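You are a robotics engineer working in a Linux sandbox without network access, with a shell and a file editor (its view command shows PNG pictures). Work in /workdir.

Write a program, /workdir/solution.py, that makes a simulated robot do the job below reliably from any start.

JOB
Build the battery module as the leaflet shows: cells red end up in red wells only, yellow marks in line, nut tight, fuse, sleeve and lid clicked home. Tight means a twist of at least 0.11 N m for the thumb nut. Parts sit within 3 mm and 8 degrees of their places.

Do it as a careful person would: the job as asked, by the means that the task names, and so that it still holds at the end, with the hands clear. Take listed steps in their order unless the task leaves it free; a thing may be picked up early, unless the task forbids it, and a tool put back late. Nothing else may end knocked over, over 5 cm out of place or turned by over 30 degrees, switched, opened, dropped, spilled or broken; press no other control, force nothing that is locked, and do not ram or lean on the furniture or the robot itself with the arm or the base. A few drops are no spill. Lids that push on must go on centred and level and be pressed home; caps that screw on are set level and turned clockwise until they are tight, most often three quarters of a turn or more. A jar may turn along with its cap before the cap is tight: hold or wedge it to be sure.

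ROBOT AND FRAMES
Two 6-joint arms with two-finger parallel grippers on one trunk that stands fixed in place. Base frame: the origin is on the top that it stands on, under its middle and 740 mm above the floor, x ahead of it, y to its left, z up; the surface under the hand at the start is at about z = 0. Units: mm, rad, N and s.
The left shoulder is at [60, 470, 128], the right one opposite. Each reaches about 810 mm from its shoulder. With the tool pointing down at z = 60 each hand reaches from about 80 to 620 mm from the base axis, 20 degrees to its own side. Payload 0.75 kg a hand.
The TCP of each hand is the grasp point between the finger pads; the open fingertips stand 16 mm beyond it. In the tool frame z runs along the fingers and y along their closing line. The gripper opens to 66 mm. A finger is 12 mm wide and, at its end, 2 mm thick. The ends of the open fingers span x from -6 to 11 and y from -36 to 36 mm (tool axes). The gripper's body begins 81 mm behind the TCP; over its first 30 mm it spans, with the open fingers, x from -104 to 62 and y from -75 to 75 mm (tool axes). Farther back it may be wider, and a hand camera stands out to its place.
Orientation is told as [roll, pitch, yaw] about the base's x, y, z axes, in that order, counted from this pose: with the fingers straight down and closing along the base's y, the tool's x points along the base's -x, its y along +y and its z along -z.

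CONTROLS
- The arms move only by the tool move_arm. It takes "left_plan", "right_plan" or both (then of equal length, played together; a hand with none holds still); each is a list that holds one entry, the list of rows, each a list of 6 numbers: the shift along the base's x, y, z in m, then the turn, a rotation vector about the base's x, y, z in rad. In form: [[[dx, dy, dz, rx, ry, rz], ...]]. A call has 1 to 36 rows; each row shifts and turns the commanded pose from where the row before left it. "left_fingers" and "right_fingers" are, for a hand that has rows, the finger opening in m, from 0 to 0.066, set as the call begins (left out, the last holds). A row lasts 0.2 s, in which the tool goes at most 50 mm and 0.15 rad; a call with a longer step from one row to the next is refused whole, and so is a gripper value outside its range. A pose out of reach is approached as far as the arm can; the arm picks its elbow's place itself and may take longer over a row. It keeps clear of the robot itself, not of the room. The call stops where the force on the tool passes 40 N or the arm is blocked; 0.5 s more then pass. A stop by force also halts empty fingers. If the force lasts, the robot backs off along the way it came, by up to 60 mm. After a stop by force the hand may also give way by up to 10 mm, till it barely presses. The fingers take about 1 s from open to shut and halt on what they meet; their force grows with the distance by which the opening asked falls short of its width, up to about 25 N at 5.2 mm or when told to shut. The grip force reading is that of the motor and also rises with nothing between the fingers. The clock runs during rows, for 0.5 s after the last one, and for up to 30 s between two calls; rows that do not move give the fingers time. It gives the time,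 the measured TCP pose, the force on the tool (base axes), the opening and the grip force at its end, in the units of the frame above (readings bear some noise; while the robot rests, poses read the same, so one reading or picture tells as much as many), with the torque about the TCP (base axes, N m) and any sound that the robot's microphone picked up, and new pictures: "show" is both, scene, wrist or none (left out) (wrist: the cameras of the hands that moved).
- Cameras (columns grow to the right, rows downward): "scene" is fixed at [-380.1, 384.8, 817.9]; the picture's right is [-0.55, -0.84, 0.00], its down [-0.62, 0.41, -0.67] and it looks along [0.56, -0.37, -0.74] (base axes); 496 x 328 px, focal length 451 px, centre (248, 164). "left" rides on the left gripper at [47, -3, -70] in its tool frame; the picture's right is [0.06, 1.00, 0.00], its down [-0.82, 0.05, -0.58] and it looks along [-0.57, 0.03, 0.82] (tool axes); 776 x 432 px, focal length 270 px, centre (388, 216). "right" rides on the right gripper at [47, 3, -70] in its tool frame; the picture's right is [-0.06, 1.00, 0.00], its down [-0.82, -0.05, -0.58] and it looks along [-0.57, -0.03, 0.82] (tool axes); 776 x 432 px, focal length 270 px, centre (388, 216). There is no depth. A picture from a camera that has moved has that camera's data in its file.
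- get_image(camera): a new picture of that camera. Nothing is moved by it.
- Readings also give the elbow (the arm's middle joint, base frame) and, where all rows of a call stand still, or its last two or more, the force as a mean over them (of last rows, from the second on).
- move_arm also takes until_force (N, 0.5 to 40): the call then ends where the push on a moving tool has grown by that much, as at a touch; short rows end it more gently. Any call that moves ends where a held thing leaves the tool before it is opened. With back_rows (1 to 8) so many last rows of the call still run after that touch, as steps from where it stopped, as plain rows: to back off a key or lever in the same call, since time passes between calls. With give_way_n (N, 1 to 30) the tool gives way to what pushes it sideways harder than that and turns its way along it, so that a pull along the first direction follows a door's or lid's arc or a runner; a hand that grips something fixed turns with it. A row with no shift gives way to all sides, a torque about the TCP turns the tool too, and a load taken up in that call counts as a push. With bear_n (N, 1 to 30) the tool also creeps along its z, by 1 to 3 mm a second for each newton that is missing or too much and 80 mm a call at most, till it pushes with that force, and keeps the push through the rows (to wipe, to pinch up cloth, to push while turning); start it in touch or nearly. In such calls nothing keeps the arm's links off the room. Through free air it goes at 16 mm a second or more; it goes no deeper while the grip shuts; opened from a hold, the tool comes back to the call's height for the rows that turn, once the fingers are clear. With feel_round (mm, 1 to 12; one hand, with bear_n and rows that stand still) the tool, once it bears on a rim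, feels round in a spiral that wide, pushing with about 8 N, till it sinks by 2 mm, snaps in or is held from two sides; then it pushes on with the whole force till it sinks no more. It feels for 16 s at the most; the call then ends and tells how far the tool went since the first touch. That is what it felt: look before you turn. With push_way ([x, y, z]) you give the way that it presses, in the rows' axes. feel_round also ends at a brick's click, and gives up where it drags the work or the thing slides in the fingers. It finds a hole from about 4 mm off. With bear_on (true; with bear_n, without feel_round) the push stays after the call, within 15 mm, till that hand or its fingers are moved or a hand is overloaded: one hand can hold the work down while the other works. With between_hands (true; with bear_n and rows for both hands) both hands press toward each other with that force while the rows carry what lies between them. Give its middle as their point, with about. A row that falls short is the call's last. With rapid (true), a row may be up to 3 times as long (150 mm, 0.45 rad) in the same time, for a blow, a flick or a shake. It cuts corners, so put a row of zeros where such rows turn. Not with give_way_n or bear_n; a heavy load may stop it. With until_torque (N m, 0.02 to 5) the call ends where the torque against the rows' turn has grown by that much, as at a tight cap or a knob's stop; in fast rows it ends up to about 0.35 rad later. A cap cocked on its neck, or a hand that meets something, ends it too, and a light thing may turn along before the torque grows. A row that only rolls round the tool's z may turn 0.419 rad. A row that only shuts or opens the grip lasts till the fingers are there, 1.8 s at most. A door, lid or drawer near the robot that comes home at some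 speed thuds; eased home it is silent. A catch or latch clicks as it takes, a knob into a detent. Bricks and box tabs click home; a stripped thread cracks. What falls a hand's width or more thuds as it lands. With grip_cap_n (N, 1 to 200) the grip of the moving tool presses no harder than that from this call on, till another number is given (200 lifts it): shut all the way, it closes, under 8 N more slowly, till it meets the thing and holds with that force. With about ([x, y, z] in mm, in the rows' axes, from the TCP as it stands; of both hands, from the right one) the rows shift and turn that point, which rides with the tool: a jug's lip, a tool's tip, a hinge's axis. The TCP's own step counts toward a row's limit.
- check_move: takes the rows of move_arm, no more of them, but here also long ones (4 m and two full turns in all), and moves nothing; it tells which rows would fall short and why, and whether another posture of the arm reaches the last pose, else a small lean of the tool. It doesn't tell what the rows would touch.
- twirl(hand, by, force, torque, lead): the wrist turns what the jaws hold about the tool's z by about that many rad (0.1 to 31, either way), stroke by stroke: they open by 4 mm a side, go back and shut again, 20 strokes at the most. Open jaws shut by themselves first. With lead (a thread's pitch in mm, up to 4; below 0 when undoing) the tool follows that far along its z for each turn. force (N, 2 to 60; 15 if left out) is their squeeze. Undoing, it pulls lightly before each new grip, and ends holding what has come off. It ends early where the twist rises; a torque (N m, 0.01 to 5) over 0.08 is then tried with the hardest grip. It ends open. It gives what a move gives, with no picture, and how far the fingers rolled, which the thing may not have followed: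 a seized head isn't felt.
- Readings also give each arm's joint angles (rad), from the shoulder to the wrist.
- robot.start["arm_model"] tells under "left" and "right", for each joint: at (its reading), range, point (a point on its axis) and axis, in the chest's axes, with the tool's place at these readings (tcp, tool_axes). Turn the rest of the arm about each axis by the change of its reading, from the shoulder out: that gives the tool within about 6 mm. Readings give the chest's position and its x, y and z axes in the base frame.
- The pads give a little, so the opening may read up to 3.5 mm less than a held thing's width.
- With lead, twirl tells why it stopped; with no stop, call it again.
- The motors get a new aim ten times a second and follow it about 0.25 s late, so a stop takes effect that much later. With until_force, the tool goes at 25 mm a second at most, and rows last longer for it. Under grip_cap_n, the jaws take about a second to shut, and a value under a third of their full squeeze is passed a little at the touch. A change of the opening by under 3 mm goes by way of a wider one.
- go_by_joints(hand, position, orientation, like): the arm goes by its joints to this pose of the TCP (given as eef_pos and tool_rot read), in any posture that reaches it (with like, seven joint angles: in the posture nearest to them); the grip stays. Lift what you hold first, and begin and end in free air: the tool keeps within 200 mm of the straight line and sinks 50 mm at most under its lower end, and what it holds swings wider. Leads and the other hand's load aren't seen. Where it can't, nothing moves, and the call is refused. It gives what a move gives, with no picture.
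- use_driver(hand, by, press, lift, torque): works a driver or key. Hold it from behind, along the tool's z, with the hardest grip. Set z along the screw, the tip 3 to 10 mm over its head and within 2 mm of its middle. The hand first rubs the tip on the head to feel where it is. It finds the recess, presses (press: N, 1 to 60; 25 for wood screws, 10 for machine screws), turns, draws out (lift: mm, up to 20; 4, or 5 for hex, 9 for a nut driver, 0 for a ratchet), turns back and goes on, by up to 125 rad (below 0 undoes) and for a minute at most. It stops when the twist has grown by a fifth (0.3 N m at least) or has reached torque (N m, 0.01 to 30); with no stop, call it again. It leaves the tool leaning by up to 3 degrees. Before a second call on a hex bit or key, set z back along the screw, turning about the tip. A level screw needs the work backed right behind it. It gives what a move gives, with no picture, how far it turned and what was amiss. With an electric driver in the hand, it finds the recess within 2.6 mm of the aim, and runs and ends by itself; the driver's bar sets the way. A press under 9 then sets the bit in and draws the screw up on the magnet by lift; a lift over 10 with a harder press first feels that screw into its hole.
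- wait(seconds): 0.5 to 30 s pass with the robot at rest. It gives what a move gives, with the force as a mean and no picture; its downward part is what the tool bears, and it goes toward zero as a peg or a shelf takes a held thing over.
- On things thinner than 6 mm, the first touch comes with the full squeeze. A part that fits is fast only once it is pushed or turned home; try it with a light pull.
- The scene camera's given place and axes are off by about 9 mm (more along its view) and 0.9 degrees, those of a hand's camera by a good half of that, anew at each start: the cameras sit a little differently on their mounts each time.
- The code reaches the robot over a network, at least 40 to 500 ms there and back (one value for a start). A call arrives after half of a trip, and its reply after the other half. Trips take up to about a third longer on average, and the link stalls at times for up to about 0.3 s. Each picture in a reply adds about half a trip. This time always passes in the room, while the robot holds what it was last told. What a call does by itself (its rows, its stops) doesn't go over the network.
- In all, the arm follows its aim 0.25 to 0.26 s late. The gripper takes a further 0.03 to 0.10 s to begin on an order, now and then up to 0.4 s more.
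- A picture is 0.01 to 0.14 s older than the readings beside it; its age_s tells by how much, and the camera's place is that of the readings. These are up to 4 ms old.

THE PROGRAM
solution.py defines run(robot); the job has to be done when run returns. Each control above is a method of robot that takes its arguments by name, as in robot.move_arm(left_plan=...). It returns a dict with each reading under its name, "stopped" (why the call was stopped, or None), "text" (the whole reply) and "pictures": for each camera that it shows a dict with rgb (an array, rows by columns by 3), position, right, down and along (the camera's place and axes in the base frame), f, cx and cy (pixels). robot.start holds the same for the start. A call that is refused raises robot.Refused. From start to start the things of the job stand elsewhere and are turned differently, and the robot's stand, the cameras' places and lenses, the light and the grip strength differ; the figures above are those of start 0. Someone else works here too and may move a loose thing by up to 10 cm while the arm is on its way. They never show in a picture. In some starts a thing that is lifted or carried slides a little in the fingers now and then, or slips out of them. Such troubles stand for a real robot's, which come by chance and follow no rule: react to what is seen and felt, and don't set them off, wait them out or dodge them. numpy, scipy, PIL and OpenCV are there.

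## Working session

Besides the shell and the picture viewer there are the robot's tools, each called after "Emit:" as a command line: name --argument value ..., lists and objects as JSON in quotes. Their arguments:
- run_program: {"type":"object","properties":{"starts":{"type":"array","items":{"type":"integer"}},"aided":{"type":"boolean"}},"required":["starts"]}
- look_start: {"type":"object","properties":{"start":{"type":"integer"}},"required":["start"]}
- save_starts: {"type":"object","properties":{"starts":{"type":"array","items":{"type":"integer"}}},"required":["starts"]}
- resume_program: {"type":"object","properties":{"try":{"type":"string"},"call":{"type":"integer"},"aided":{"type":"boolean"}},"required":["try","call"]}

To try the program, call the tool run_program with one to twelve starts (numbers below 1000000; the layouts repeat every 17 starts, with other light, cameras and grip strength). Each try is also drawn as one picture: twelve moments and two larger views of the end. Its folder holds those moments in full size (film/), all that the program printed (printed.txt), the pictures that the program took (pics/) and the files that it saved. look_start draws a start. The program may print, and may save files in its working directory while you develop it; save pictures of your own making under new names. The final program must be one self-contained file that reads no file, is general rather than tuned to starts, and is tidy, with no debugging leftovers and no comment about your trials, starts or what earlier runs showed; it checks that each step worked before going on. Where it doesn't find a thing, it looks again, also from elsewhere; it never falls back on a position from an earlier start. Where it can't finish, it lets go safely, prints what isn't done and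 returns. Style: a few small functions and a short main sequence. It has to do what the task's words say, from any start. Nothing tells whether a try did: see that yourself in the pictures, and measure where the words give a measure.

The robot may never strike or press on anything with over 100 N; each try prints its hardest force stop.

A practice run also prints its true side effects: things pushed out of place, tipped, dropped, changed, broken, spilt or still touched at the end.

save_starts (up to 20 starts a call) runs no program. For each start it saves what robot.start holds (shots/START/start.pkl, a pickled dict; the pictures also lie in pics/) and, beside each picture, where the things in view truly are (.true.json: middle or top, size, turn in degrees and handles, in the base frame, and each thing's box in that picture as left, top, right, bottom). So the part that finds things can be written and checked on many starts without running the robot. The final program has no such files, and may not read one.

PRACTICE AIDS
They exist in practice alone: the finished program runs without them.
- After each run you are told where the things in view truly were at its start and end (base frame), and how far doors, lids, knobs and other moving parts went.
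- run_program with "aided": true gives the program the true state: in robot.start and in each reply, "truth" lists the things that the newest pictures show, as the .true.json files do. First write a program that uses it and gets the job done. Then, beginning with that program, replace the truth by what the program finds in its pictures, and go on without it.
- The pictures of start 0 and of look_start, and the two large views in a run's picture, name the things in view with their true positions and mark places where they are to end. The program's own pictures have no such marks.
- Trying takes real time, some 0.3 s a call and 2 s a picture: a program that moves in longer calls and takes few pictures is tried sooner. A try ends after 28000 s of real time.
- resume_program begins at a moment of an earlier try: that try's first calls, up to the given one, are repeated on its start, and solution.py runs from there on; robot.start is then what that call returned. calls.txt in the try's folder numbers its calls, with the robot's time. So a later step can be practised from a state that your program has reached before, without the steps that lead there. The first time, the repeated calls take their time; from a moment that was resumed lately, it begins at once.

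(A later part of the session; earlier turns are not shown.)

```bash
cd /workdir && cat src/90_building.py src/50_parts.py
```

```text
# ---------------------------------------------------------------- building

IN_VIEW = np.array([1.5, 1.5, 1, 6, 6, 8])
IN_MODULE = np.array([1.5, 1.5, 0.15, 2, 2, 30])
# offsets to try at a mouth: along x and y, and a turn
SEARCH = [(0, 0, 0)] * 2 + [(radius * np.cos(2.4 * k), radius * np.sin(2.4 * k), 0.025 * radius * np.sin(1.7 * k))
                            for k, radius in enumerate(np.linspace(0.5, 1.5, 8))]
PRESS, STROKE, TIGHT = 24, 2.3, 0.18


def observer(bench, arm, step):
    return bench.other(arm) if step.kind is SLEEVE else arm


def sight_module(bench, view, host=None, spread=IN_MODULE):
    """Finds the jig in the view, and then the host on it; what is built on them moves along."""
    for part in filter(None, (bench.built[0], host)):
        before = part.pose
        if part.kind is JIG:
            part.pose = bench.jig
        sight(bench, view, part, IN_VIEW if part.kind is JIG else spread)
        for rider in bench.built[bench.built.index(part) + 1:]:
            rider.pose = part.pose @ inv(before) @ rider.pose


def watch(bench, arm):
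    """Brings the arm's camera to where it sees the whole module from the side, with the sleeve's label."""
    cost, toward = effort(bench, bench.room(), arm, 66), heading((bench.jig - arm.shoulder)[:, 3])
    poses = [shift(*bench.jig[:2, 3]) @ turn_z(toward + aside * arm.side) @ shift(-distance, 0, 190) @ pointing(0, lean)
             for aside in (0.2, 0.4, 0, 0.6, -0.3) for distance in (215, 190) for lean in (0.95, 0.8)]
    travel(bench, arm, min(poses, key=lambda pose: cost(pose) + 5 * -pose[2, 2] + 3 * (pose[0, 2] < 0.1)), opening=66)


def take_aim(bench, arm, step, depth_error=0.0, spread=IN_MODULE):
    """Looks at the held part and its place; gives the tool's point at which the part's lower end is there.

    A camera is least sure along its line of sight, so an error in height that a touch has shown is put right along it.
    """
    host, view = bench.host(step), observer(bench, arm, step).look()
    sight_load(bench, arm, view)
    sight_module(bench, view, host, spread)
    lower_end = 2 * step.kind.middle * UP * (step.place[2, 2] < 0)
    seen = carry(arm.load.pose, lower_end)
    ray = seen - view.eye
    return arm.tool[:3, 3] + carry(host.pose @ step.place, lower_end) - seen + depth_error * ray / min(ray[2], -50)


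def above(bench, arm, step, height, turn=0.0):
    """The tool's pose that has the held part so high above the mouth of its place."""
    return shift(z=step.entry + height) @ bench.host(step).pose @ step.place @ turn_z(turn) @ inv(arm.held)


def line_up(bench, arm, step, offset, turn, depth_error):
    """Brings the held part square above the mouth of its place; gives the tool's point at the seat."""
    for _ in range(3):
        arm.follow(arm.line(arm.tool, above(bench, arm, step, 17, turn), 5))
        seat = take_aim(bench, arm, step, depth_error)
        if norm(between(arm.tool, above(bench, arm, step, 17, turn))[3:]) < 0.035:
            break
    glide(arm, seat + offset + (step.entry + 6) * UP, 4)
    return take_aim(bench, arm, step, depth_error, IN_MODULE / 4) + offset


def insert(bench, arm, step, stop=-4.0):
    """Brings the held part into its place, down to stop mm above its seat, and presses it home if it is to click."""
    depth_error, clicks, wide = 0.0, arm.clicks, step.kind is SLEEVE
    for x, y, turn in SEARCH:
        seat = line_up(bench, arm, step, np.array([x, y, 0]) * (2 if wide else 1), turn, depth_error)
        glide(arm, seat + (step.entry - 4) * UP, 2.5)
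        if arm.tool[2, 3] - seat[2] < step.entry - 2 and arm.clicks == clicks:
            glide(arm, seat + stop * UP, *((7, 0.5) if wide else (3, 0.75) if step.kind is BOARD else (5, 0)), TOUCH + 4)
        level = arm.tool[2, 3] - seat[2]
        say('   level', round(level, 1), 'offset', np.array([x, y]), 'miss', arm.tool[:2, 3] - seat[:2], 'error', round(depth_error, 1))
        down = level < max(stop, 0) + 3.8
        if down and step.clicks and arm.clicks == clicks:
            glide(arm, arm.tool[:3, 3] - 9 * UP, 4, 0.75, PRESS)
        if arm.clicks > clicks if step.clicks else down:
            return
        if abs(level - step.entry) < 4.5 and not wide:
            depth_error += level - step.entry
    raise Trouble(f'the {step.kind.name} does not go home')


def is_tight(arm, friction):
    """Turns on in small steps, and tells whether the twist rises well above what is asked."""
    twists = []
    while len(twists) < 14 and arm.q[5] < 2.75:
        twists.append(arm.roll(inverse(arm.aim)[5] + 0.05) - friction)
        if sum(twists[-3:]) > 3 * TIGHT:
            return True
    return False


def tighten(arm, height):
    """Screws the held nut down in strokes with the tool at that height, lets go of it and tells whether it is tight."""
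    point, frictions, tight = np.r_[arm.tool[:2, 3], height], [], False
    ease(arm, 7)
    for _ in range(14):
        arm.roll(STROKE, until_torque=0.1)
        tight = bool(frictions) and arm.q[5] < STROKE - 0.1 and is_tight(arm, np.mean(frictions))
        if tight or arm.opening < 15:
            break
        arm.grip(36)
        if norm(point - arm.tool[:3, 3]) > 1.8:
            arm.steer(0.7 * (point - arm.tool[:3, 3]))
        frictions.append(-arm.roll(-STROKE))
        arm.grip(0)
    arm.roll(arm.q[5] - 0.14)
    let_go(arm)
    return tight


def bring_in(bench, arm, step):
    lift(bench, arm)
    if step.kind is SLEEVE:
        travel(bench, arm, above(bench, arm, SLEEVE_OVER_STACK, 50))
        watch(bench, bench.other(arm))
        take_aim(bench, arm, SLEEVE_OVER_STACK)
        insert(bench, arm, SLEEVE_OVER_STACK, 36)
    else:
        travel(bench, arm, above(bench, arm, step, 28))
    take_aim(bench, arm, step)
    hand = carry(above(bench, arm, step, -step.entry), hand_points(arm.opening + 7))
    drop = bench.room(arm.load).overlap(hand, HAND_MARGINS) if step.kind is CELL else 0
    insert(bench, arm, step, drop if drop > 0 else -4)


def build_in(bench, plan):
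    """Brings the held part to its place, fastens it and makes sure that it stays there."""
    arm, part, host = plan.arm, plan.part, bench.host(plan.step)
    step = plan.step._replace(place=inv(host.pose) @ plan.goal)
    if part.kind is not NUT or not part.covers(plan.goal[:3, 3]):
        bring_in(bench, arm, step)
    if part.kind is NUT:
        done = tighten(arm, plan.goal[2, 3] + TIP + 6)
        part.pose = host.pose @ step.place @ shift(z=-THREAD)
    else:
        let_go(arm)
        view = observer(bench, arm, step).look()
        sight_module(bench, view)
        part.pose = host.pose @ step.place
        say('   shows', shows(bench, view, part))
        done = step.clicks or shows(bench, view, part) > -0.05
    bench.loose.remove(part)
    if not done:
        raise Trouble(f'the {part.kind.name} does not stay at its place')
    bench.built.append(part)


def carry_out(bench, plan):
    with bench.attempting(plan.part.pose @ plan.grip.pose, plan.goal @ plan.grip.pose):
        take_hold(bench, plan)
        if plan.step:
            build_in(bench, plan)
        else:
            lift(bench, plan.arm)
            put_down(bench, plan.arm, plan.goal)


def do_step(bench, step):
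    count, last = len(bench.built), None
    for attempt in range(12):
        try:
            free_hands(bench)
            if bench.missing(step.kind) > 0:
                look_again(bench, step, attempt)
            if len(bench.built) == count:
                carry_out(bench, choose(bench, step))
        except Trouble as trouble:
            last = trouble
        if len(bench.built) > count:
            return
    raise last or Trouble(f'the {step.kind.name} cannot be brought to its place')


def run(robot):
    bench = Bench(robot)
    try:
        survey(bench, find_bearings(bench))
        for step in STEPS:
            do_step(bench, step)
    except Trouble as trouble:
        left = [step.kind.name for step in STEPS[max(len(bench.built) - 2, 0):]]
        print(f'Not built in: {", ".join(left)} ({trouble}).')
    for arm in bench.arms:
        with contextlib.suppress(Trouble):
            free_hands(bench)
            park(bench, arm)

# ---------------------------------------------------------------- the parts and the leaflet's steps

Grip = collections.namedtuple('Grip', 'pose width opening')
Kind = collections.namedtuple('Kind', 'name shape paint middle radius postures turns grips')
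Step = collections.namedtuple('Step', 'kind host place entry clicks')


class Part:
    def __init__(self, kind, pose):
        self.kind, self.pose = kind, pose

    @property
    def solids(self):
        return placed(self.kind.shape, self.pose)

    @property
    def middle(self):
        return carry(self.pose, self.kind.middle * UP)

    @property
    def spins(self):
        """Whether a turn about the upright leaves it the same."""
        return len(self.kind.turns) > 4 and abs(self.pose[2, 2]) > 0.9

    @property
    def holder(self):
        """A screen for the end of a standing cell that may be in a socket of the cell board."""
        return [Rod('finger', -9, 24, 45, self.middle[:2])] if self.kind is CELL and self.spins else []

    def covers(self, point):
        x, y, z = carry(inv(self.pose), point)
        return np.hypot(x, y) < self.kind.radius + 3 and abs(z - self.kind.middle) < self.kind.middle + 3


def solids_near(parts, point):
    """The solids of those parts that may hide the point or stand behind it."""
    return [solid for part in parts if norm((part.middle - point)[:2]) < 70 + 2 * part.kind.radius
            for solid in part.solids]


def overturned(height):
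    return shift(z=height) @ turn_x(np.pi)


def turns(count, height=None):
    """The poses in which a part is the same as before: turned and, with its height given, overturned."""
    return [turn_z(angle) @ end for angle in around(count) for end in ends(height)]


def ends(height):
    return [np.eye(4)] + ([overturned(height)] if height else [])


def grips(point, depth, width, spare, yaws, leans, height=None):
    """Holds on a point of a part, with the fingertips so deep beyond it; yaws and leans in degrees."""
    return [Grip(end @ shift(*point) @ pointing(*np.radians(angles)) @ shift(z=depth - TIP), width, width + spare)
            for angles in itertools.product(yaws, leans) for end in ends(height)]


def tilted(tilts, rolls=(0,)):
    return [turn_z(yaw) @ turn_y(np.radians(tilt)) @ turn_z(np.radians(roll))
            for yaw, tilt, roll in itertools.product(around(12), tilts, rolls)]


# ways in which a part may rest, each with the mrad by which it may be tilted further
UPRIGHT, EITHER_END, TURNED = ([np.eye(4)], 15), (ends(1), 15), (tilted([0]), 15)
LYING, PROPPED, ASLANT = (tilted([90]), 15), (tilted([0]), 250), (tilted([25, 65, 115, 155]), 250)

ANY_YAW, LEANS, ANY_LEAN = range(0, 360, 15), (0, 15, -15, 30, -30, 45), (0, 15, -15, 30, -30, 45, -45, 60, -60, 85, -85)
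JIG = Kind('jig', JIG_SHAPE, 'steel', 14, 50, [], turns(1), [])
FOOT = Kind('foot', FOOT_SHAPE, 'red', 20, 43, [], turns(1), [])
CELL = Kind('cell', CELL_SHAPE, 'teal', 35, 11, [EITHER_END, LYING], turns(24),
            grips((0, 0, 62), 8, 21, 16, ANY_YAW, ANY_LEAN, 70))
PLATE = Kind('link plate', PLATE_SHAPE, 'white', 12, 38, [TURNED], turns(1), grips((0, 0, 25), 7, 14, 14, (0, 180), LEANS))
PILLAR = Kind('pillar', PILLAR_SHAPE, 'brass', 8, 6, [UPRIGHT, LYING], turns(24, 16),
              grips((0, 0, 11), 6, 12, 14, ANY_YAW, ANY_LEAN, 16))
BOARD = Kind('control board', BOARD_SHAPE, 'green', 8, 32, [PROPPED], turns(1), grips((0, 0, 5), 4, 55, 11, (90, 270), LEANS))
NUT = Kind('thumb nut', NUT_SHAPE, 'black', 13, 12, [UPRIGHT, (tilted([75, 180]), 100)], turns(24),
           grips((0, 0, 14), 4, 25, 14, ANY_YAW, ANY_LEAN + (135, -135)))
FUSE = Kind('fuse', FUSE_SHAPE, 'pink', 12, 7, [TURNED, (tilted([90], (0, 90)), 15)], turns(2),
            grips((0, 0, 19), 7, 12, 16, (0, 180), ANY_LEAN) + grips((0, 0, 19), 7, 14, 14, (90, 270), ANY_LEAN))
SLEEVE = Kind('sleeve', SLEEVE_SHAPE, 'black', 67, 43, [TURNED, LYING], turns(1),
              [grip._replace(pose=turn @ grip.pose) for turn in turns(24)
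               for grip in grips((0, 41.5, 125), 10, 3, 16, (0, 180), LEANS)])
LID = Kind('lid', LID_SHAPE, 'slate', 9, 43, [TURNED], turns(2), grips((0, 0, 11), 5, 8, 14, (90, 270), LEANS[:4]))

STEPS = [*[Step(CELL, FOOT, shift(x, y, 25) @ (np.eye(4) if paint == 'red' else overturned(70)), 28, False)
           for x, y, paint in WELLS],
         Step(PLATE, FOOT, shift(z=85), 10, False),
         *[Step(PILLAR, PLATE, shift(*pin, 14), 27, False) for pin in PINS],
         Step(BOARD, PLATE, shift(z=30), 20, False),
         Step(NUT, BOARD, shift(z=8 + THREAD), 6, False),
         Step(FUSE, BOARD, shift(0, SOCKET, 8), 7, True),
         Step(SLEEVE, FOOT, shift(z=26), 7, True),
         Step(LID, SLEEVE, shift(z=128), 7, True)]
SLEEVE_OVER_STACK = Step(SLEEVE, PLATE, shift(z=-59), 97, False)
```

```bash
cd /workdir && cat src/80_handling.py src/25_shapes.py
```

```text
# ---------------------------------------------------------------- handling

# how far off a pose may be, in mm and mrad
ON_TABLE = np.array([6, 6, 3, 20, 20, 150])
PROPPED_UP = np.array([6, 6, 6, 150, 150, 150])
IN_HAND = np.array([2, 2, 2, 60, 60, 100])
SLIDING = np.array([6, 0, 11, 0, 200, 0])
TOUCH = 7.5


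def travel(bench, arm, goal, **options):
    """Brings the tool to the goal, clear of all things."""
    body = hand_points(max(arm.opening, options.get('opening', 0)))
    if arm.load:
        body = np.vstack([body, carry(arm.held, edges_of(arm.load.kind.shape, 1e3 * UP)[0][::4])])
    arm.follow(bench.room(arm.load).route(arm, goal, body), **options)
    if arm.upthrust > 2 * TOUCH:
        raise Trouble('the hand has met something')
    if norm(between(arm.tool, arm.tool_at(arm.joints_near(goal))) / [7, 7, 7, 0.05, 0.05, 0.05]) > 1:
        arm.anchor()
        arm.follow(arm.line(arm.tool, goal))


def park(bench, arm):
    if arm.tool[1, 3] * arm.side < 400 or arm.tool[2, 3] < 220:
        travel(bench, arm, arm.home)


def glide(arm, point, pace=3.0, steering=0.75, force=TOUCH):
    """Goes down to the point, keeping above it, till the tool is there, is borne or a part clicks."""
    clicks = arm.clicks
    for _ in range(80):
        miss = point - arm.tool[:3, 3]
        if miss[2] > -0.7 or arm.upthrust > force or arm.clicks > clicks:
            break
        step = np.r_[steering * np.clip(miss[:2], -4, 4), max(miss[2], -pace)]
        arm.steer(step) if steering else arm.push(step)


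def sight(bench, view, part, spread, moves=None, screens=()):
    """Corrects the part's pose by a picture, and tells which share of its edges the picture shows."""
    if moves is None:
        turning = not part.spins and part.kind is not SLEEVE
        moves = scatter(shift(*part.middle), 2 * spread * [1, 1, 0, 0, 0, turning], 600)
    others = bench.near(part) + list(screens)
    fit = seek_shape([view], part.kind.shape, part.pose, leeway(part.kind, part.pose, spread), moves, others)
    if fit.share > 0.35:
        part.pose = fit.pose
    return fit.share


def shows(bench, view, part):
    """How plainly the view shows the part just there, and no higher; below zero where it speaks against that."""
    others = bench.near(part)
    return min(view.favours(part.solids, others), 0.15 - view.favours(placed(part.solids, shift(z=10)), others + part.solids))


def sight_load(bench, arm, view):
    """Finds how the part sits in the arm's fingers, in which it may have slid; only the other arm can see the sleeve."""
    if arm.opening < 1.2:
        raise Trouble(f'the {arm.load.kind.name} has slipped out')
    arm.load.pose = arm.tool @ arm.held
    if arm.load.kind is not SLEEVE or view.arm is not arm:
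        slides = shift(z=-6) @ scatter(arm.tool @ shift(z=10), SLIDING, 3000)
        sight(bench, view, arm.load, IN_HAND, slides, placed(fingers(arm.opening), arm.tool))
        arm.held = inv(arm.tool) @ arm.load.pose


def recognise(bench, arm, part):
    """Makes sure by a close look that the part is there and the right way round; else forgets it."""
    view, spread = arm.look(), PROPPED_UP if part.kind is BOARD or 0.1 < abs(part.pose[2, 2]) < 0.99 else ON_TABLE
    share = sight(bench, view, part, spread, screens=part.holder)
    twin = Part(part.kind, part.pose @ (overturned(70) if part.kind is CELL else turn_z(np.pi)))
    bench.loose.remove(part)
    if part.kind.name in (CELL.name, PLATE.name) and sight(bench, view, twin, spread / 3, screens=part.holder) > max(share, 0.5):
        bench.loose.append(twin)
        raise Trouble(f'the {part.kind.name} is the other way round')
    if share < 0.45:
        bench.loose += find_parts(bench, [view], part.kind, False)
        raise Trouble(f'the {part.kind.name} is not where it was')
    bench.loose.append(part)


def take_hold(bench, plan):
    arm, grip, part = plan.arm, plan.grip, plan.part
    park(bench, bench.other(arm))
    travel(bench, arm, shift(z=45) @ part.pose @ grip.pose, opening=max(grip.opening, 50))
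    recognise(bench, arm, part)
    if crowding(bench.room(part), part.pose @ grip.pose, grip.opening - 4, 12) == np.inf:
        raise Trouble(f'the {part.kind.name} is too close to something')
    arm.follow(arm.line(arm.tool, shift(z=22) @ part.pose @ grip.pose, 10), opening=grip.opening)
    sight(bench, arm.look(), part, ON_TABLE / 2, screens=part.holder)
    overlap = bench.room(part).overlap(carry(part.pose @ grip.pose, hand_points(grip.opening)), HAND_MARGINS)
    glide(arm, (part.pose @ grip.pose)[:3, 3] + np.clip(overlap, 0, part.kind.middle / 7) * UP, 8)
    arm.grip(0)
    if abs(arm.opening + 1.2 - grip.width) > (1.6 if part.kind is SLEEVE and arm.opening < 2 else 4):
        arm.grip(grip.opening)
        raise Trouble(f'the {part.kind.name} is not in the fingers')
    arm.load, arm.held = part, inv(arm.tool) @ part.pose


def lift(bench, arm):
    arm.steer(25 * UP)
    sight_load(bench, arm, arm.look())


def ease(arm, force):
    """Lessens the tool's push on what bears it to that force."""
    for _ in range(20):
        if arm.upthrust > force:
            arm.push(max(2, arm.upthrust / 3.5) * UP)


def let_go(arm):
    """Takes the push off the held part, opens the fingers and draws them up."""
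    ease(arm, 5)
    arm.load.pose, arm.load = arm.tool @ arm.held, None
    arm.grip(arm.opening + 7.5)
    arm.steer(25 * UP, pace=8)
    arm.push(25 * UP, 15, opening=66)


def put_down(bench, arm, rest):
    travel(bench, arm, shift(z=35) @ rest @ inv(arm.held))
    sight_load(bench, arm, arm.look())
    arm.follow(arm.line(arm.tool, shift(z=12) @ rest @ inv(arm.held), 6))
    glide(arm, (rest @ inv(arm.held))[:3, 3] - 8 * UP, 2.5, 0.5)
    let_go(arm)


def free_hands(bench):
    """Puts down what the hands still hold after a trouble, and forgets what they have lost."""
    for arm in bench.arms:
        if arm.load:
            arm.grip(0)
        if arm.load and arm.opening < 1.2:
            bench.loose.remove(arm.load)
            arm.load = None
        if arm.load:
            room = bench.room(arm.load)
            cost = effort(bench, room, arm, arm.opening + 7.5)
            poses = [rest @ turn for lying in (False, True) for rest in rests(bench, room, arm.load, lying)
                     for turn in arm.load.kind.turns if not lying or len(arm.load.kind.postures) > 1]
            rest = min(poses, key=lambda pose: cost(pose @ inv(arm.held)) + 5 * (abs(pose[2, 2]) < 0.5))
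            with bench.attempting(rest @ inv(arm.held)):
                park(bench, bench.other(arm))
                put_down(bench, arm, rest)

# ---------------------------------------------------------------- shapes of the things

def label_strip(paint, low, high):
    return [Block(paint, low, high, [(-43.2 * np.cos(angle), -43.2 * np.sin(angle)) for angle in half])
            for half in (np.linspace(-0.72, 0, 4), np.linspace(0, 0.72, 4))]


def fingers(opening):
    finger = Block('finger', -60, 12.8, [(-27, 7.6), (26.5, 7.6), (23.4, 37.3), (-27, 37.3)], (0, opening / 2),
                   [(-0.5, 0), (9.6, 0), (9.4, 1.8), (-0.5, 1.8)])
    return [finger] + placed([finger], np.diag([1.0, -1, 1, 1]))


WELLS = [(0.0, 0.0, 'red')] + [(24.7 * np.cos(angle), 24.7 * np.sin(angle), paint)
                               for paint, first in (('red', np.pi / 6), ('white', np.pi / 2))
                               for angle in first + around(3)]
PINS = [(-22, 0), (22, 0)]
SOCKET, THREAD = -27, 6
BOARD_OUTLINE = [(27.5, 26), (10, 37), (-10, 37), (-27.5, 26), (-27.5, -26), (-10, -37), (10, -37), (27.5, -26)]
CHIPS = [(-19, 14, 8, 6), (-8, 24, 6, 8), (8, 24, 10, 10), (19, 14, 8, 6), (-19, -14, 4, 8), (19, -14, 4, 8)]

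JIG_SHAPE = [Block('grey steel', 0, 8, oblong(120, 130)), Block('blue', 8, 17.8, oblong(8.1, 23.8), (48, 0)),
             *[Block('blue', 8, 17.8, oblong(23.8, 8.1), (0, y)) for y in (-48, 48)],
             *[Block('blue', 8, 17.8, oblong(10.1, 8.2), (-49, y)) for y in (-9.7, 9.7)]]
FOOT_SHAPE = [Rod('black', 8, 26, 43), Rod('black', 26, 32.5, 39), Block('yellow', 8, 24, oblong(8.2, 10.2), (-47, 0)),
              *[Rod(paint, 29, 53, 12.5, (x, y), bore=10.95) for x, y, paint in WELLS]]
CELL_SHAPE = [Rod('teal', 0.8, 68.7, 10.68), Rod('red teal', 60.4, 68.8, 10.7), Rod('teal red', 68, 69.9, 9.7),
              Rod('steel', 69, 70, 4.2), Rod('teal steel', 0, 2, 8.9)]
PLATE_SHAPE = [Rod('white', 10, 14, 38.3), Rod('white', 14, 30, 7), Rod('steel', 30, 50, 2.8),
               Block('yellow', 14, 14.2, oblong(6.8, 11.8), (-33.4, 0)),
               *[Rod('brass', 14, 41, 2.3, pin) for pin in PINS],
               *[Block('grey', 14, 14.2, oblong(32, 10), (0, y)) for y in (-20, 20)]]
PILLAR_SHAPE = [Rod('brass', 0, 16, 5.95), Rod('dark', -0.01, 16.01, 2.7)]
BOARD_SHAPE = [Block('black', 0, 6.4, BOARD_OUTLINE), Block('green', 6.4, 8, BOARD_OUTLINE),
               *[Block('black', 8, 8.5, oblong(length, width), (x, y)) for x, y, length, width in CHIPS],
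               *[Rod('dark', 7, 8.01, 3.05, hole) for hole in PINS + [(0, 0)]],
               *[Block('white', 8, 15, oblong(2.5, 17.6), (x, SOCKET)) for x in (-8.55, 8.55)],
               *[Block('white', 8, 15, oblong(19.6, 2.5), (0, SOCKET + y)) for y in (-7.55, 7.55)]]
NUT_SHAPE = [Rod('brass', 0, 8.5, 6.9), Rod('black', 8.5, 20, 12.35), Rod('dark', -0.01, 20.01, 3.1)]
FUSE_SHAPE = [Block('pink', 0, 24, oblong(13.7, 11.75)), Block('white', 23, 24.05, oblong(11.4, 9.35))]
SLEEVE_SHAPE = [Rod('black', 0, 135, 43, bore=40), Rod('dark', 0, 0.1, 40),
                *label_strip('white', 54, 94.5), *label_strip('blue', 94.5, 105)]
LID_SHAPE = [Rod('slate', 0, 7, 38.4), Rod('slate', 7, 9, 43), Rod('slate', 9, 15, 41.1),
             Block('slate bar', 14, 15.05, oblong(8, 67))]
```

```bash
cd /workdir && cat src/20_solids.py src/30_vision.py
```

```text
# ---------------------------------------------------------------- solids

# each paint in the shade and in full light; the table's also stands for any background
PAINTS = dict(table=((55, 70, 78), (130, 162, 188)), red=((60, 8, 7), (175, 55, 52)),
              white=((70, 74, 72), (225, 230, 226)), black=((11, 12, 14), (46, 51, 54)),
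              steel=((75, 79, 78), (175, 180, 178)), grey=((58, 66, 70), (140, 148, 148)),
              blue=((19, 32, 57), (46, 88, 160)), yellow=((96, 86, 20), (215, 192, 45)),
              teal=((16, 53, 43), (52, 156, 120)), green=((22, 62, 34), (47, 126, 68)),
              brass=((48, 50, 27), (150, 126, 62)), pink=((72, 44, 61), (185, 116, 152)),
              slate=((9, 11, 16), (54, 62, 75)), bar=((60, 69, 86), (90, 101, 125)),
              dark=((1, 1, 1), (16, 16, 12)), finger=((14, 16, 18), (55, 58, 58)))
PAINT = {name: number for number, name in enumerate(PAINTS)}
FAR = 1e9


def strokes(starts, ends):
    """Points along straight edges, with the edges' directions."""
    points, ways = [], []
    for start, end in zip(np.array(starts, float), np.array(ends, float)):
        length = norm(end - start)
        count = int(np.clip(length / 2, 0, 16))
        points.append(np.linspace(start, end, count + 2)[1:-1])
        ways.append(np.tile((end - start) / length, (count, 1)))
    return np.vstack(points), np.vstack(ways)


class Solid:
    """A simple shape whose side, top and bottom each have one paint."""

    def __init__(self, paints, at):
        names = paints.split()
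        self.paints = np.array([PAINT[name] for name in (names + names[-1:] * 2)[:3]])
        self.pose = shift(*at)


class Rod(Solid):
    def __init__(self, paints, low, high, radius, at=(0, 0), bore=0.0):
        super().__init__(paints, at)
        self.low, self.high, self.radius, self.bore = low, high, radius, bore

    def hit(self, eye, rays):
        """How far each ray runs to this solid, and the paint that it meets."""
        square, along = (rays[:, :2] ** 2).sum(1) + 1e-12, rays[:, :2] @ eye[:2]

        def crossings(radius):
            root = np.sqrt(np.maximum(along ** 2 - square * (eye[:2] @ eye[:2] - radius ** 2), 0))
            return (-along - root) / square, (-along + root) / square

        ends = (np.array([[self.low], [self.high]]) - eye[2]) / (rays[:, 2] + 1e-12)
        first, last = crossings(self.radius)
        enter, leave = np.maximum(ends.min(0), first), np.minimum(ends.max(0), last)
        if self.bore:
            first, last = crossings(self.bore)
            enter = np.where((enter > first) & (enter < last), last, enter)
        face = np.where(enter == ends.min(0), 1 + (rays[:, 2] > 0), 0)
        return np.where((enter < leave) & (enter > 0), enter, FAR), self.paints[face]

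    def edges(self, eye):
        angles = heading(eye) + np.array([1, -1]) * np.arccos(min(1, self.radius / (norm(eye[:2]) + 1e-9)))
        flanks = self.radius * np.c_[np.cos(angles), np.sin(angles), [0, 0]]
        points, ways = strokes(flanks + self.low * UP, flanks + self.high * UP)
        for radius, height in itertools.product(filter(None, (self.radius, self.bore)), (self.low, self.high)):
            angles = around(60 if radius > 25 else 24 if radius > 4.8 else 12)
            points = np.vstack([points, np.c_[radius * np.cos(angles), radius * np.sin(angles), height + 0 * angles]])
            ways = np.vstack([ways, np.c_[-np.sin(angles), np.cos(angles), 0 * angles]])
        return points, ways


class Block(Solid):
    def __init__(self, paints, low, high, outline, at=(0, 0), top_outline=None):
        super().__init__(paints, at)
        bottom = np.insert(np.array(outline, float), 2, low, axis=1)
        top = np.insert(np.array(top_outline or outline, float), 2, high, axis=1)
        sides = np.cross(np.roll(bottom, -1, 0) - bottom, top - bottom)
        self.normals = np.vstack([sides, UP, -UP])
        self.levels = np.r_[(sides * bottom).sum(1), high, -low]
        self.faces = np.r_[[0] * len(sides), 1, 2]
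        self.lines = strokes([*top, *bottom, *bottom], [*np.roll(top, -1, 0), *np.roll(bottom, -1, 0), *top])

    def hit(self, eye, rays):
        slopes = self.normals @ rays.T
        runs = (self.levels - self.normals @ eye)[:, None] / (slopes + 1e-12)
        entries = np.where(slopes < 0, runs, -FAR)
        enter, leave = entries.max(0), np.where(slopes >= 0, runs, FAR).min(0)
        return np.where((enter < leave) & (enter > 0), enter, FAR), self.paints[self.faces[entries.argmax(0)]]

    def edges(self, _):
        return self.lines


def oblong(length, width):
    return [(x * length / 2, y * width / 2) for x, y in ((-1, -1), (1, -1), (1, 1), (-1, 1))]


def placed(solids, pose):
    moved = [copy.copy(solid) for solid in solids]
    for solid in moved:
        solid.pose = pose @ solid.pose
    return moved


def cast(solids, eye, rays):
    """How far each ray runs to the nearest solid, and the paint that it meets there."""
    depth, paint = np.full(len(rays), FAR), np.zeros(len(rays), int)
    for solid in solids:
        axes = solid.pose[:3, :3]
        run, met = solid.hit((eye - solid.pose[:3, 3]) @ axes, rays @ axes)
        depth, paint = np.minimum(depth, run), np.where(run < depth, met, paint)
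    return depth, paint


def edges_of(solids, eye):
    """Points on the solids' edges and outlines as seen from the eye, with their directions."""
    points, ways = [], []
    for solid in solids:
        axes = solid.pose[:3, :3]
        own_points, own_ways = solid.edges((eye - solid.pose[:3, 3]) @ axes)
        points.append(carry(solid.pose, own_points))
        ways.append(own_ways @ axes.T)
    return np.vstack(points), np.vstack(ways)


# ---------------------------------------------------------------- seeing

Fit = collections.namedtuple('Fit', 'pose share count information')


def balanced(rgb):
    """The picture with exposure and colour cast evened out by the table's blue."""
    image = rgb.astype(np.float32)
    pixels = image[::4, ::4].reshape(-1, 3)
    red, green, blue = np.log(pixels + 1).T
    table = pixels[(green > 4.1) & (blue - red > 0.15) & (blue - red < 0.75) & (blue > green) & (green > red + 0.05)]
    return image * np.float32((110, 140, 165) / np.median(table, 0)) if len(table) > 100 else image


def tint(colours):
    logs = np.log(np.asarray(colours, np.float32) + 15)
    return np.stack([logs[..., 0] - logs[..., 1], logs[..., 2] - logs[..., 1], 0.3 * logs.mean(-1)], -1)


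def likeness_table(shade, light):
    """For all tints, how well they go with a paint in any light and with some gloss on it."""
    tints, table = TINT_CORNER + TINT_STEP * np.indices(TINT_SIZE).reshape(3, -1).T, 0
    for gloss, mirrored in itertools.product((0, 0.1, 0.22, 0.36), ((130, 162, 188), (250, 250, 250))):
        known = tint((1 - gloss) * np.geomspace(shade, light, 7) + gloss * np.array(mirrored))
        gaps = (cdist(tints, known) / (0.08 + 0.08 * norm(known[:, :2], axis=1))).min(1)
        table = np.maximum(table, (1 - 1.5 * gloss) * np.exp(-0.5 * gaps ** 2))
    return table.reshape(TINT_SIZE)


TINT_CORNER, TINT_STEP, TINT_SIZE = np.float32([-1.4, -1.6, 0.8]), 0.04, (75, 65, 24)
LIKENESS = np.float32([likeness_table(*paint) for paint in PAINTS.values()])
MEAN_TINTS = tint(list(PAINTS.values())).mean(1)


def likeness(tints, paints):
    cells = np.clip((tints - TINT_CORNER) / TINT_STEP + 0.5, 0, np.float32(TINT_SIZE) - 1).astype(int)
    return LIKENESS[paints, cells[..., 0], cells[..., 1], cells[..., 2]]


def edge_likeness(sides, paints):
    """How well the tints on the two sides of places go with the edge between two paints."""
    paints = paints[:, :, None]
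    own, other = likeness(sides, paints), likeness(sides, paints[::-1])
    own = np.where(paints == 0, np.maximum(own, 0.7 * (1 - other)), own)
    first, second = MEAN_TINTS[paints]
    passage = ((sides[1] - sides[0]) * (second - first)).sum(-1) / (((second - first) ** 2).sum(-1) + 1e-3)
    return np.sqrt(own[0] * own[1]) * np.where(paints.min(0) == 0, 1, np.clip(3 * passage, 0, 1))


def sample(image, pixels):
    pixels = pixels.astype(np.float32)
    return cv2.remap(image, pixels[..., 0], pixels[..., 1], cv2.INTER_LINEAR, borderMode=cv2.BORDER_REPLICATE)


class View:
    """A picture of a hand camera, in which shapes are fitted to the edges that it shows."""

    def __init__(self, arm, picture):
        self.arm, self.q, self.opening = arm, arm.q, arm.opening
        self.image, self.shown = balanced(picture['rgb']), {}
        self.focal, self.centre = picture['f'], np.array([picture['cx'], picture['cy']]) - 0.5
        self.locate()

    def locate(self):
        """Takes the camera's place from what is now known of the arm."""
        self.tool = self.arm.tool_at(self.q)
        self.camera = self.tool @ self.arm.mount
        self.eye = self.camera[:3, 3]
        self.fingers = placed(fingers(self.opening), self.tool)

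    def project(self, points):
        local = (np.asarray(points) - self.eye) @ self.camera[:3, :3]
        return local[..., :2] / np.maximum(local[..., 2:], 1) * self.focal + self.centre

    def rays(self, pixels):
        return np.c_[(pixels - self.centre) / self.focal, np.ones(len(pixels))] @ self.camera[:3, :3].T

    def frames(self, pixels):
        return (np.abs(pixels - self.centre) < self.centre - 3).all(-1)

    def outline(self, solids, others):
        """The solids' visible edges: points, their normals in the picture and the paints on both sides."""
        points, ways = edges_of(solids, self.eye)
        pixels = self.project(points)
        normals = (self.project(points + 0.1 * ways) - pixels)[:, ::-1] * [1, -1]
        normals /= norm(normals, axis=1, keepdims=True) + 1e-9
        across = np.vstack([pixels + step * normals for step in (-1.6, -0.4, 0.4, 1.6)])
        depths, paints = (each.reshape(4, -1) for each in cast(solids + others, self.eye, self.rays(across)))
        depth = (points - self.eye) @ self.camera[:3, 2]
        clear = (paints[1] != paints[2]) & (paints[0] == paints[1]) & (paints[2] == paints[3])
        clear &= (paints != PAINT['finger']).all(0) | (not others)
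        shown = clear & (depths[1:3].max(0) > depth - 0.7) & (depths[1:3].min(0) > depth - 6) & self.frames(pixels)
        return points[shown], normals[shown], paints[1:3, shown]

    def trace(self, pixels, normals, paints, reach):
        """Where the picture passes from one paint to the other near each pixel, and whether it does."""
        steps = np.arange(-reach - 2, reach + 2.1, 0.5)
        line = pixels[:, None] + steps[:, None] * normals[:, None]
        colours = sum(sample(self.image, line + k * (normals[:, ::-1] * [1, -1])[:, None]) for k in (-1, 0, 1)) / 3
        tints = tint(colours)
        alike = edge_likeness(np.array([tints[:, :-8], tints[:, 8:]]), paints)
        slope = norm(colours[:, 5:-3] - colours[:, 3:-5], axis=2)
        contrast = slope / np.sqrt(4 * colours[:, 4:-4].mean(2) + 4)
        peak = (slope[:, 1:-1] >= slope[:, 2:]) & (slope[:, 1:-1] > slope[:, :-2])
        score = peak * (np.sqrt(contrast) * alike * (contrast > 0.35))[:, 1:-1]
        best, rows = score.argmax(1), np.arange(len(pixels))
        before, at, after = (slope[rows, best + k] for k in range(3))
        offsets = steps[5 + best] + 0.25 * (before - after) / np.minimum(before - 2 * at + after, -1e-6)
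        found = score[rows, best] > 0.15
        return pixels + (found * offsets)[:, None] * normals, found

    def match(self, shape, pose, others, reach):
        """The shape's edge points in its own frame, their normals, and where and whether they are seen."""
        points, normals, paints = self.outline(placed(shape, pose), self.fingers + list(others))
        if not len(points):
            return points, normals, normals, np.zeros(0, bool)
        return (carry(inv(pose), points), normals, *self.trace(self.project(points), normals, paints, reach))

    def misses(self, pose, points, normals, targets, found):
        """By how many pixels the edges miss their targets, and how a nudge of the pose changes that."""
        seen = inv(self.camera) @ pose
        local = carry(seen, points)
        pulls = np.c_[normals, -(normals * local[:, :2]).sum(1) / local[:, 2]] * self.focal / local[:, 2:] @ seen[:3, :3]
        return ((targets - self.project(carry(pose, points))) * normals).sum(1), np.c_[pulls, np.cross(points, pulls)], found

    def scores(self, solids, moves, others, blur):
        """How well the solids' edges match the picture after each of the moves, give or take blur pixels."""
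        points, normals, paints = self.outline(solids, self.fingers + list(others))
        if len(points) < 6:
            return np.zeros(len(moves))
        some = np.linspace(0, len(points) - 1, min(len(points), 64)).astype(int)
        points, aside = points[some], normals[some] @ self.camera[:3, :2].T
        aside *= (points - self.eye) @ self.camera[:3, 2:3] * blur / self.focal
        spots = self.project(np.inner([points - aside, points + aside], moves[:, :3, :3]) + moves[:, :3, 3])
        sides = tint([sample(self.image, side) for side in spots])
        return np.where(self.frames(spots[0]), edge_likeness(sides, paints[:, some]), 0.2).mean(0)

    def favours(self, solids, others):
        """How much better the picture goes with the solids than without them, from -1 to 1."""
        corners = np.clip(self.project(edges_of(solids, self.eye)[0]), 0, 2 * self.centre)
        pixels = corners.min(0) + np.ptp(corners, axis=0) * np.indices((40, 40)).reshape(2, -1).T / 39
        with_them, without = (cast(scene + self.fingers, self.eye, self.rays(pixels))[1] for scene in (solids + others, others))
        tints = tint(sample(self.image, pixels[None])[0])
        return (likeness(tints, with_them) - likeness(tints, without)).sum() / ((with_them != without).sum() + 10)

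    def steepness(self):
        """How steeply each pixel looks down; zero at the fingers and toward the horizon."""
        rows, columns = self.image.shape[:2]
        rays = self.rays(np.mgrid[1.5:rows:4, 1.5:columns:4][::-1].reshape(2, -1).T)
        down = -rays[:, 2] / norm(rays, axis=1) * (cast(self.fingers, self.eye, rays)[0] == FAR)
        down = cv2.erode(np.float32(down * (down > 0.4)).reshape(rows // 4, -1), np.ones((5, 5)))
        return cv2.resize(down, (columns, rows), interpolation=cv2.INTER_NEAREST)

    def showing(self, paint):
        """How well each pixel goes with the paint, weighted by its steepness."""
        if paint not in self.shown:
            self.shown[paint] = np.float16(likeness(tint(cv2.blur(self.image, (3, 3))), PAINT[paint]) ** 2 * self.steepness)
        return np.float32(self.shown[paint])


def fit_shape(views, shape, guess, spread, others=(), reaches=(6, 3, 2, 2)):
    """The shape's pose; spread tells how far off the guess may be, in mm and mrad of its own axes."""
    pose, trust = guess, np.diag(1 / (spread * MILLI) ** 2)
    for reach in reaches:
        matches = [view.match(shape, pose, others, reach) for view in views]
        for turn in range(5):
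            misses, slopes, found = map(np.concatenate, zip(*(view.misses(pose, *match)
                                                             for view, match in zip(views, matches))))
            weights = found / (1 + (misses / max(0.6, reach / 2 / (1 + turn))) ** 2) ** 2
            information = slopes.T @ (weights[:, None] * slopes) + trust
            pull = slopes.T @ (weights * misses) - trust @ between(guess, pose)
            pose = nudge(pose, np.linalg.solve(information, pull))
    count = (found & (np.abs(misses) < 0.8 + 0.2 * len(views))).sum()
    return Fit(pose, count / (len(found) + 4), count, information)


def seek_shape(views, shape, guess, spread, moves, others=(), blur=2.5):
    """The best fit near the guess, or else after one of the moves."""
    best = fit_shape(views, shape, guess, spread, others)
    if best.share < 0.7:
        scores = sum(view.scores(placed(shape, guess), moves, others, blur) for view in views)
        for move in moves[np.argsort(-scores)[:3]]:
            fit = fit_shape(views, shape, move @ guess, spread, others)
            best = fit if fit.share > best.share + 0.05 and fit.count > best.count else best
    return best
```

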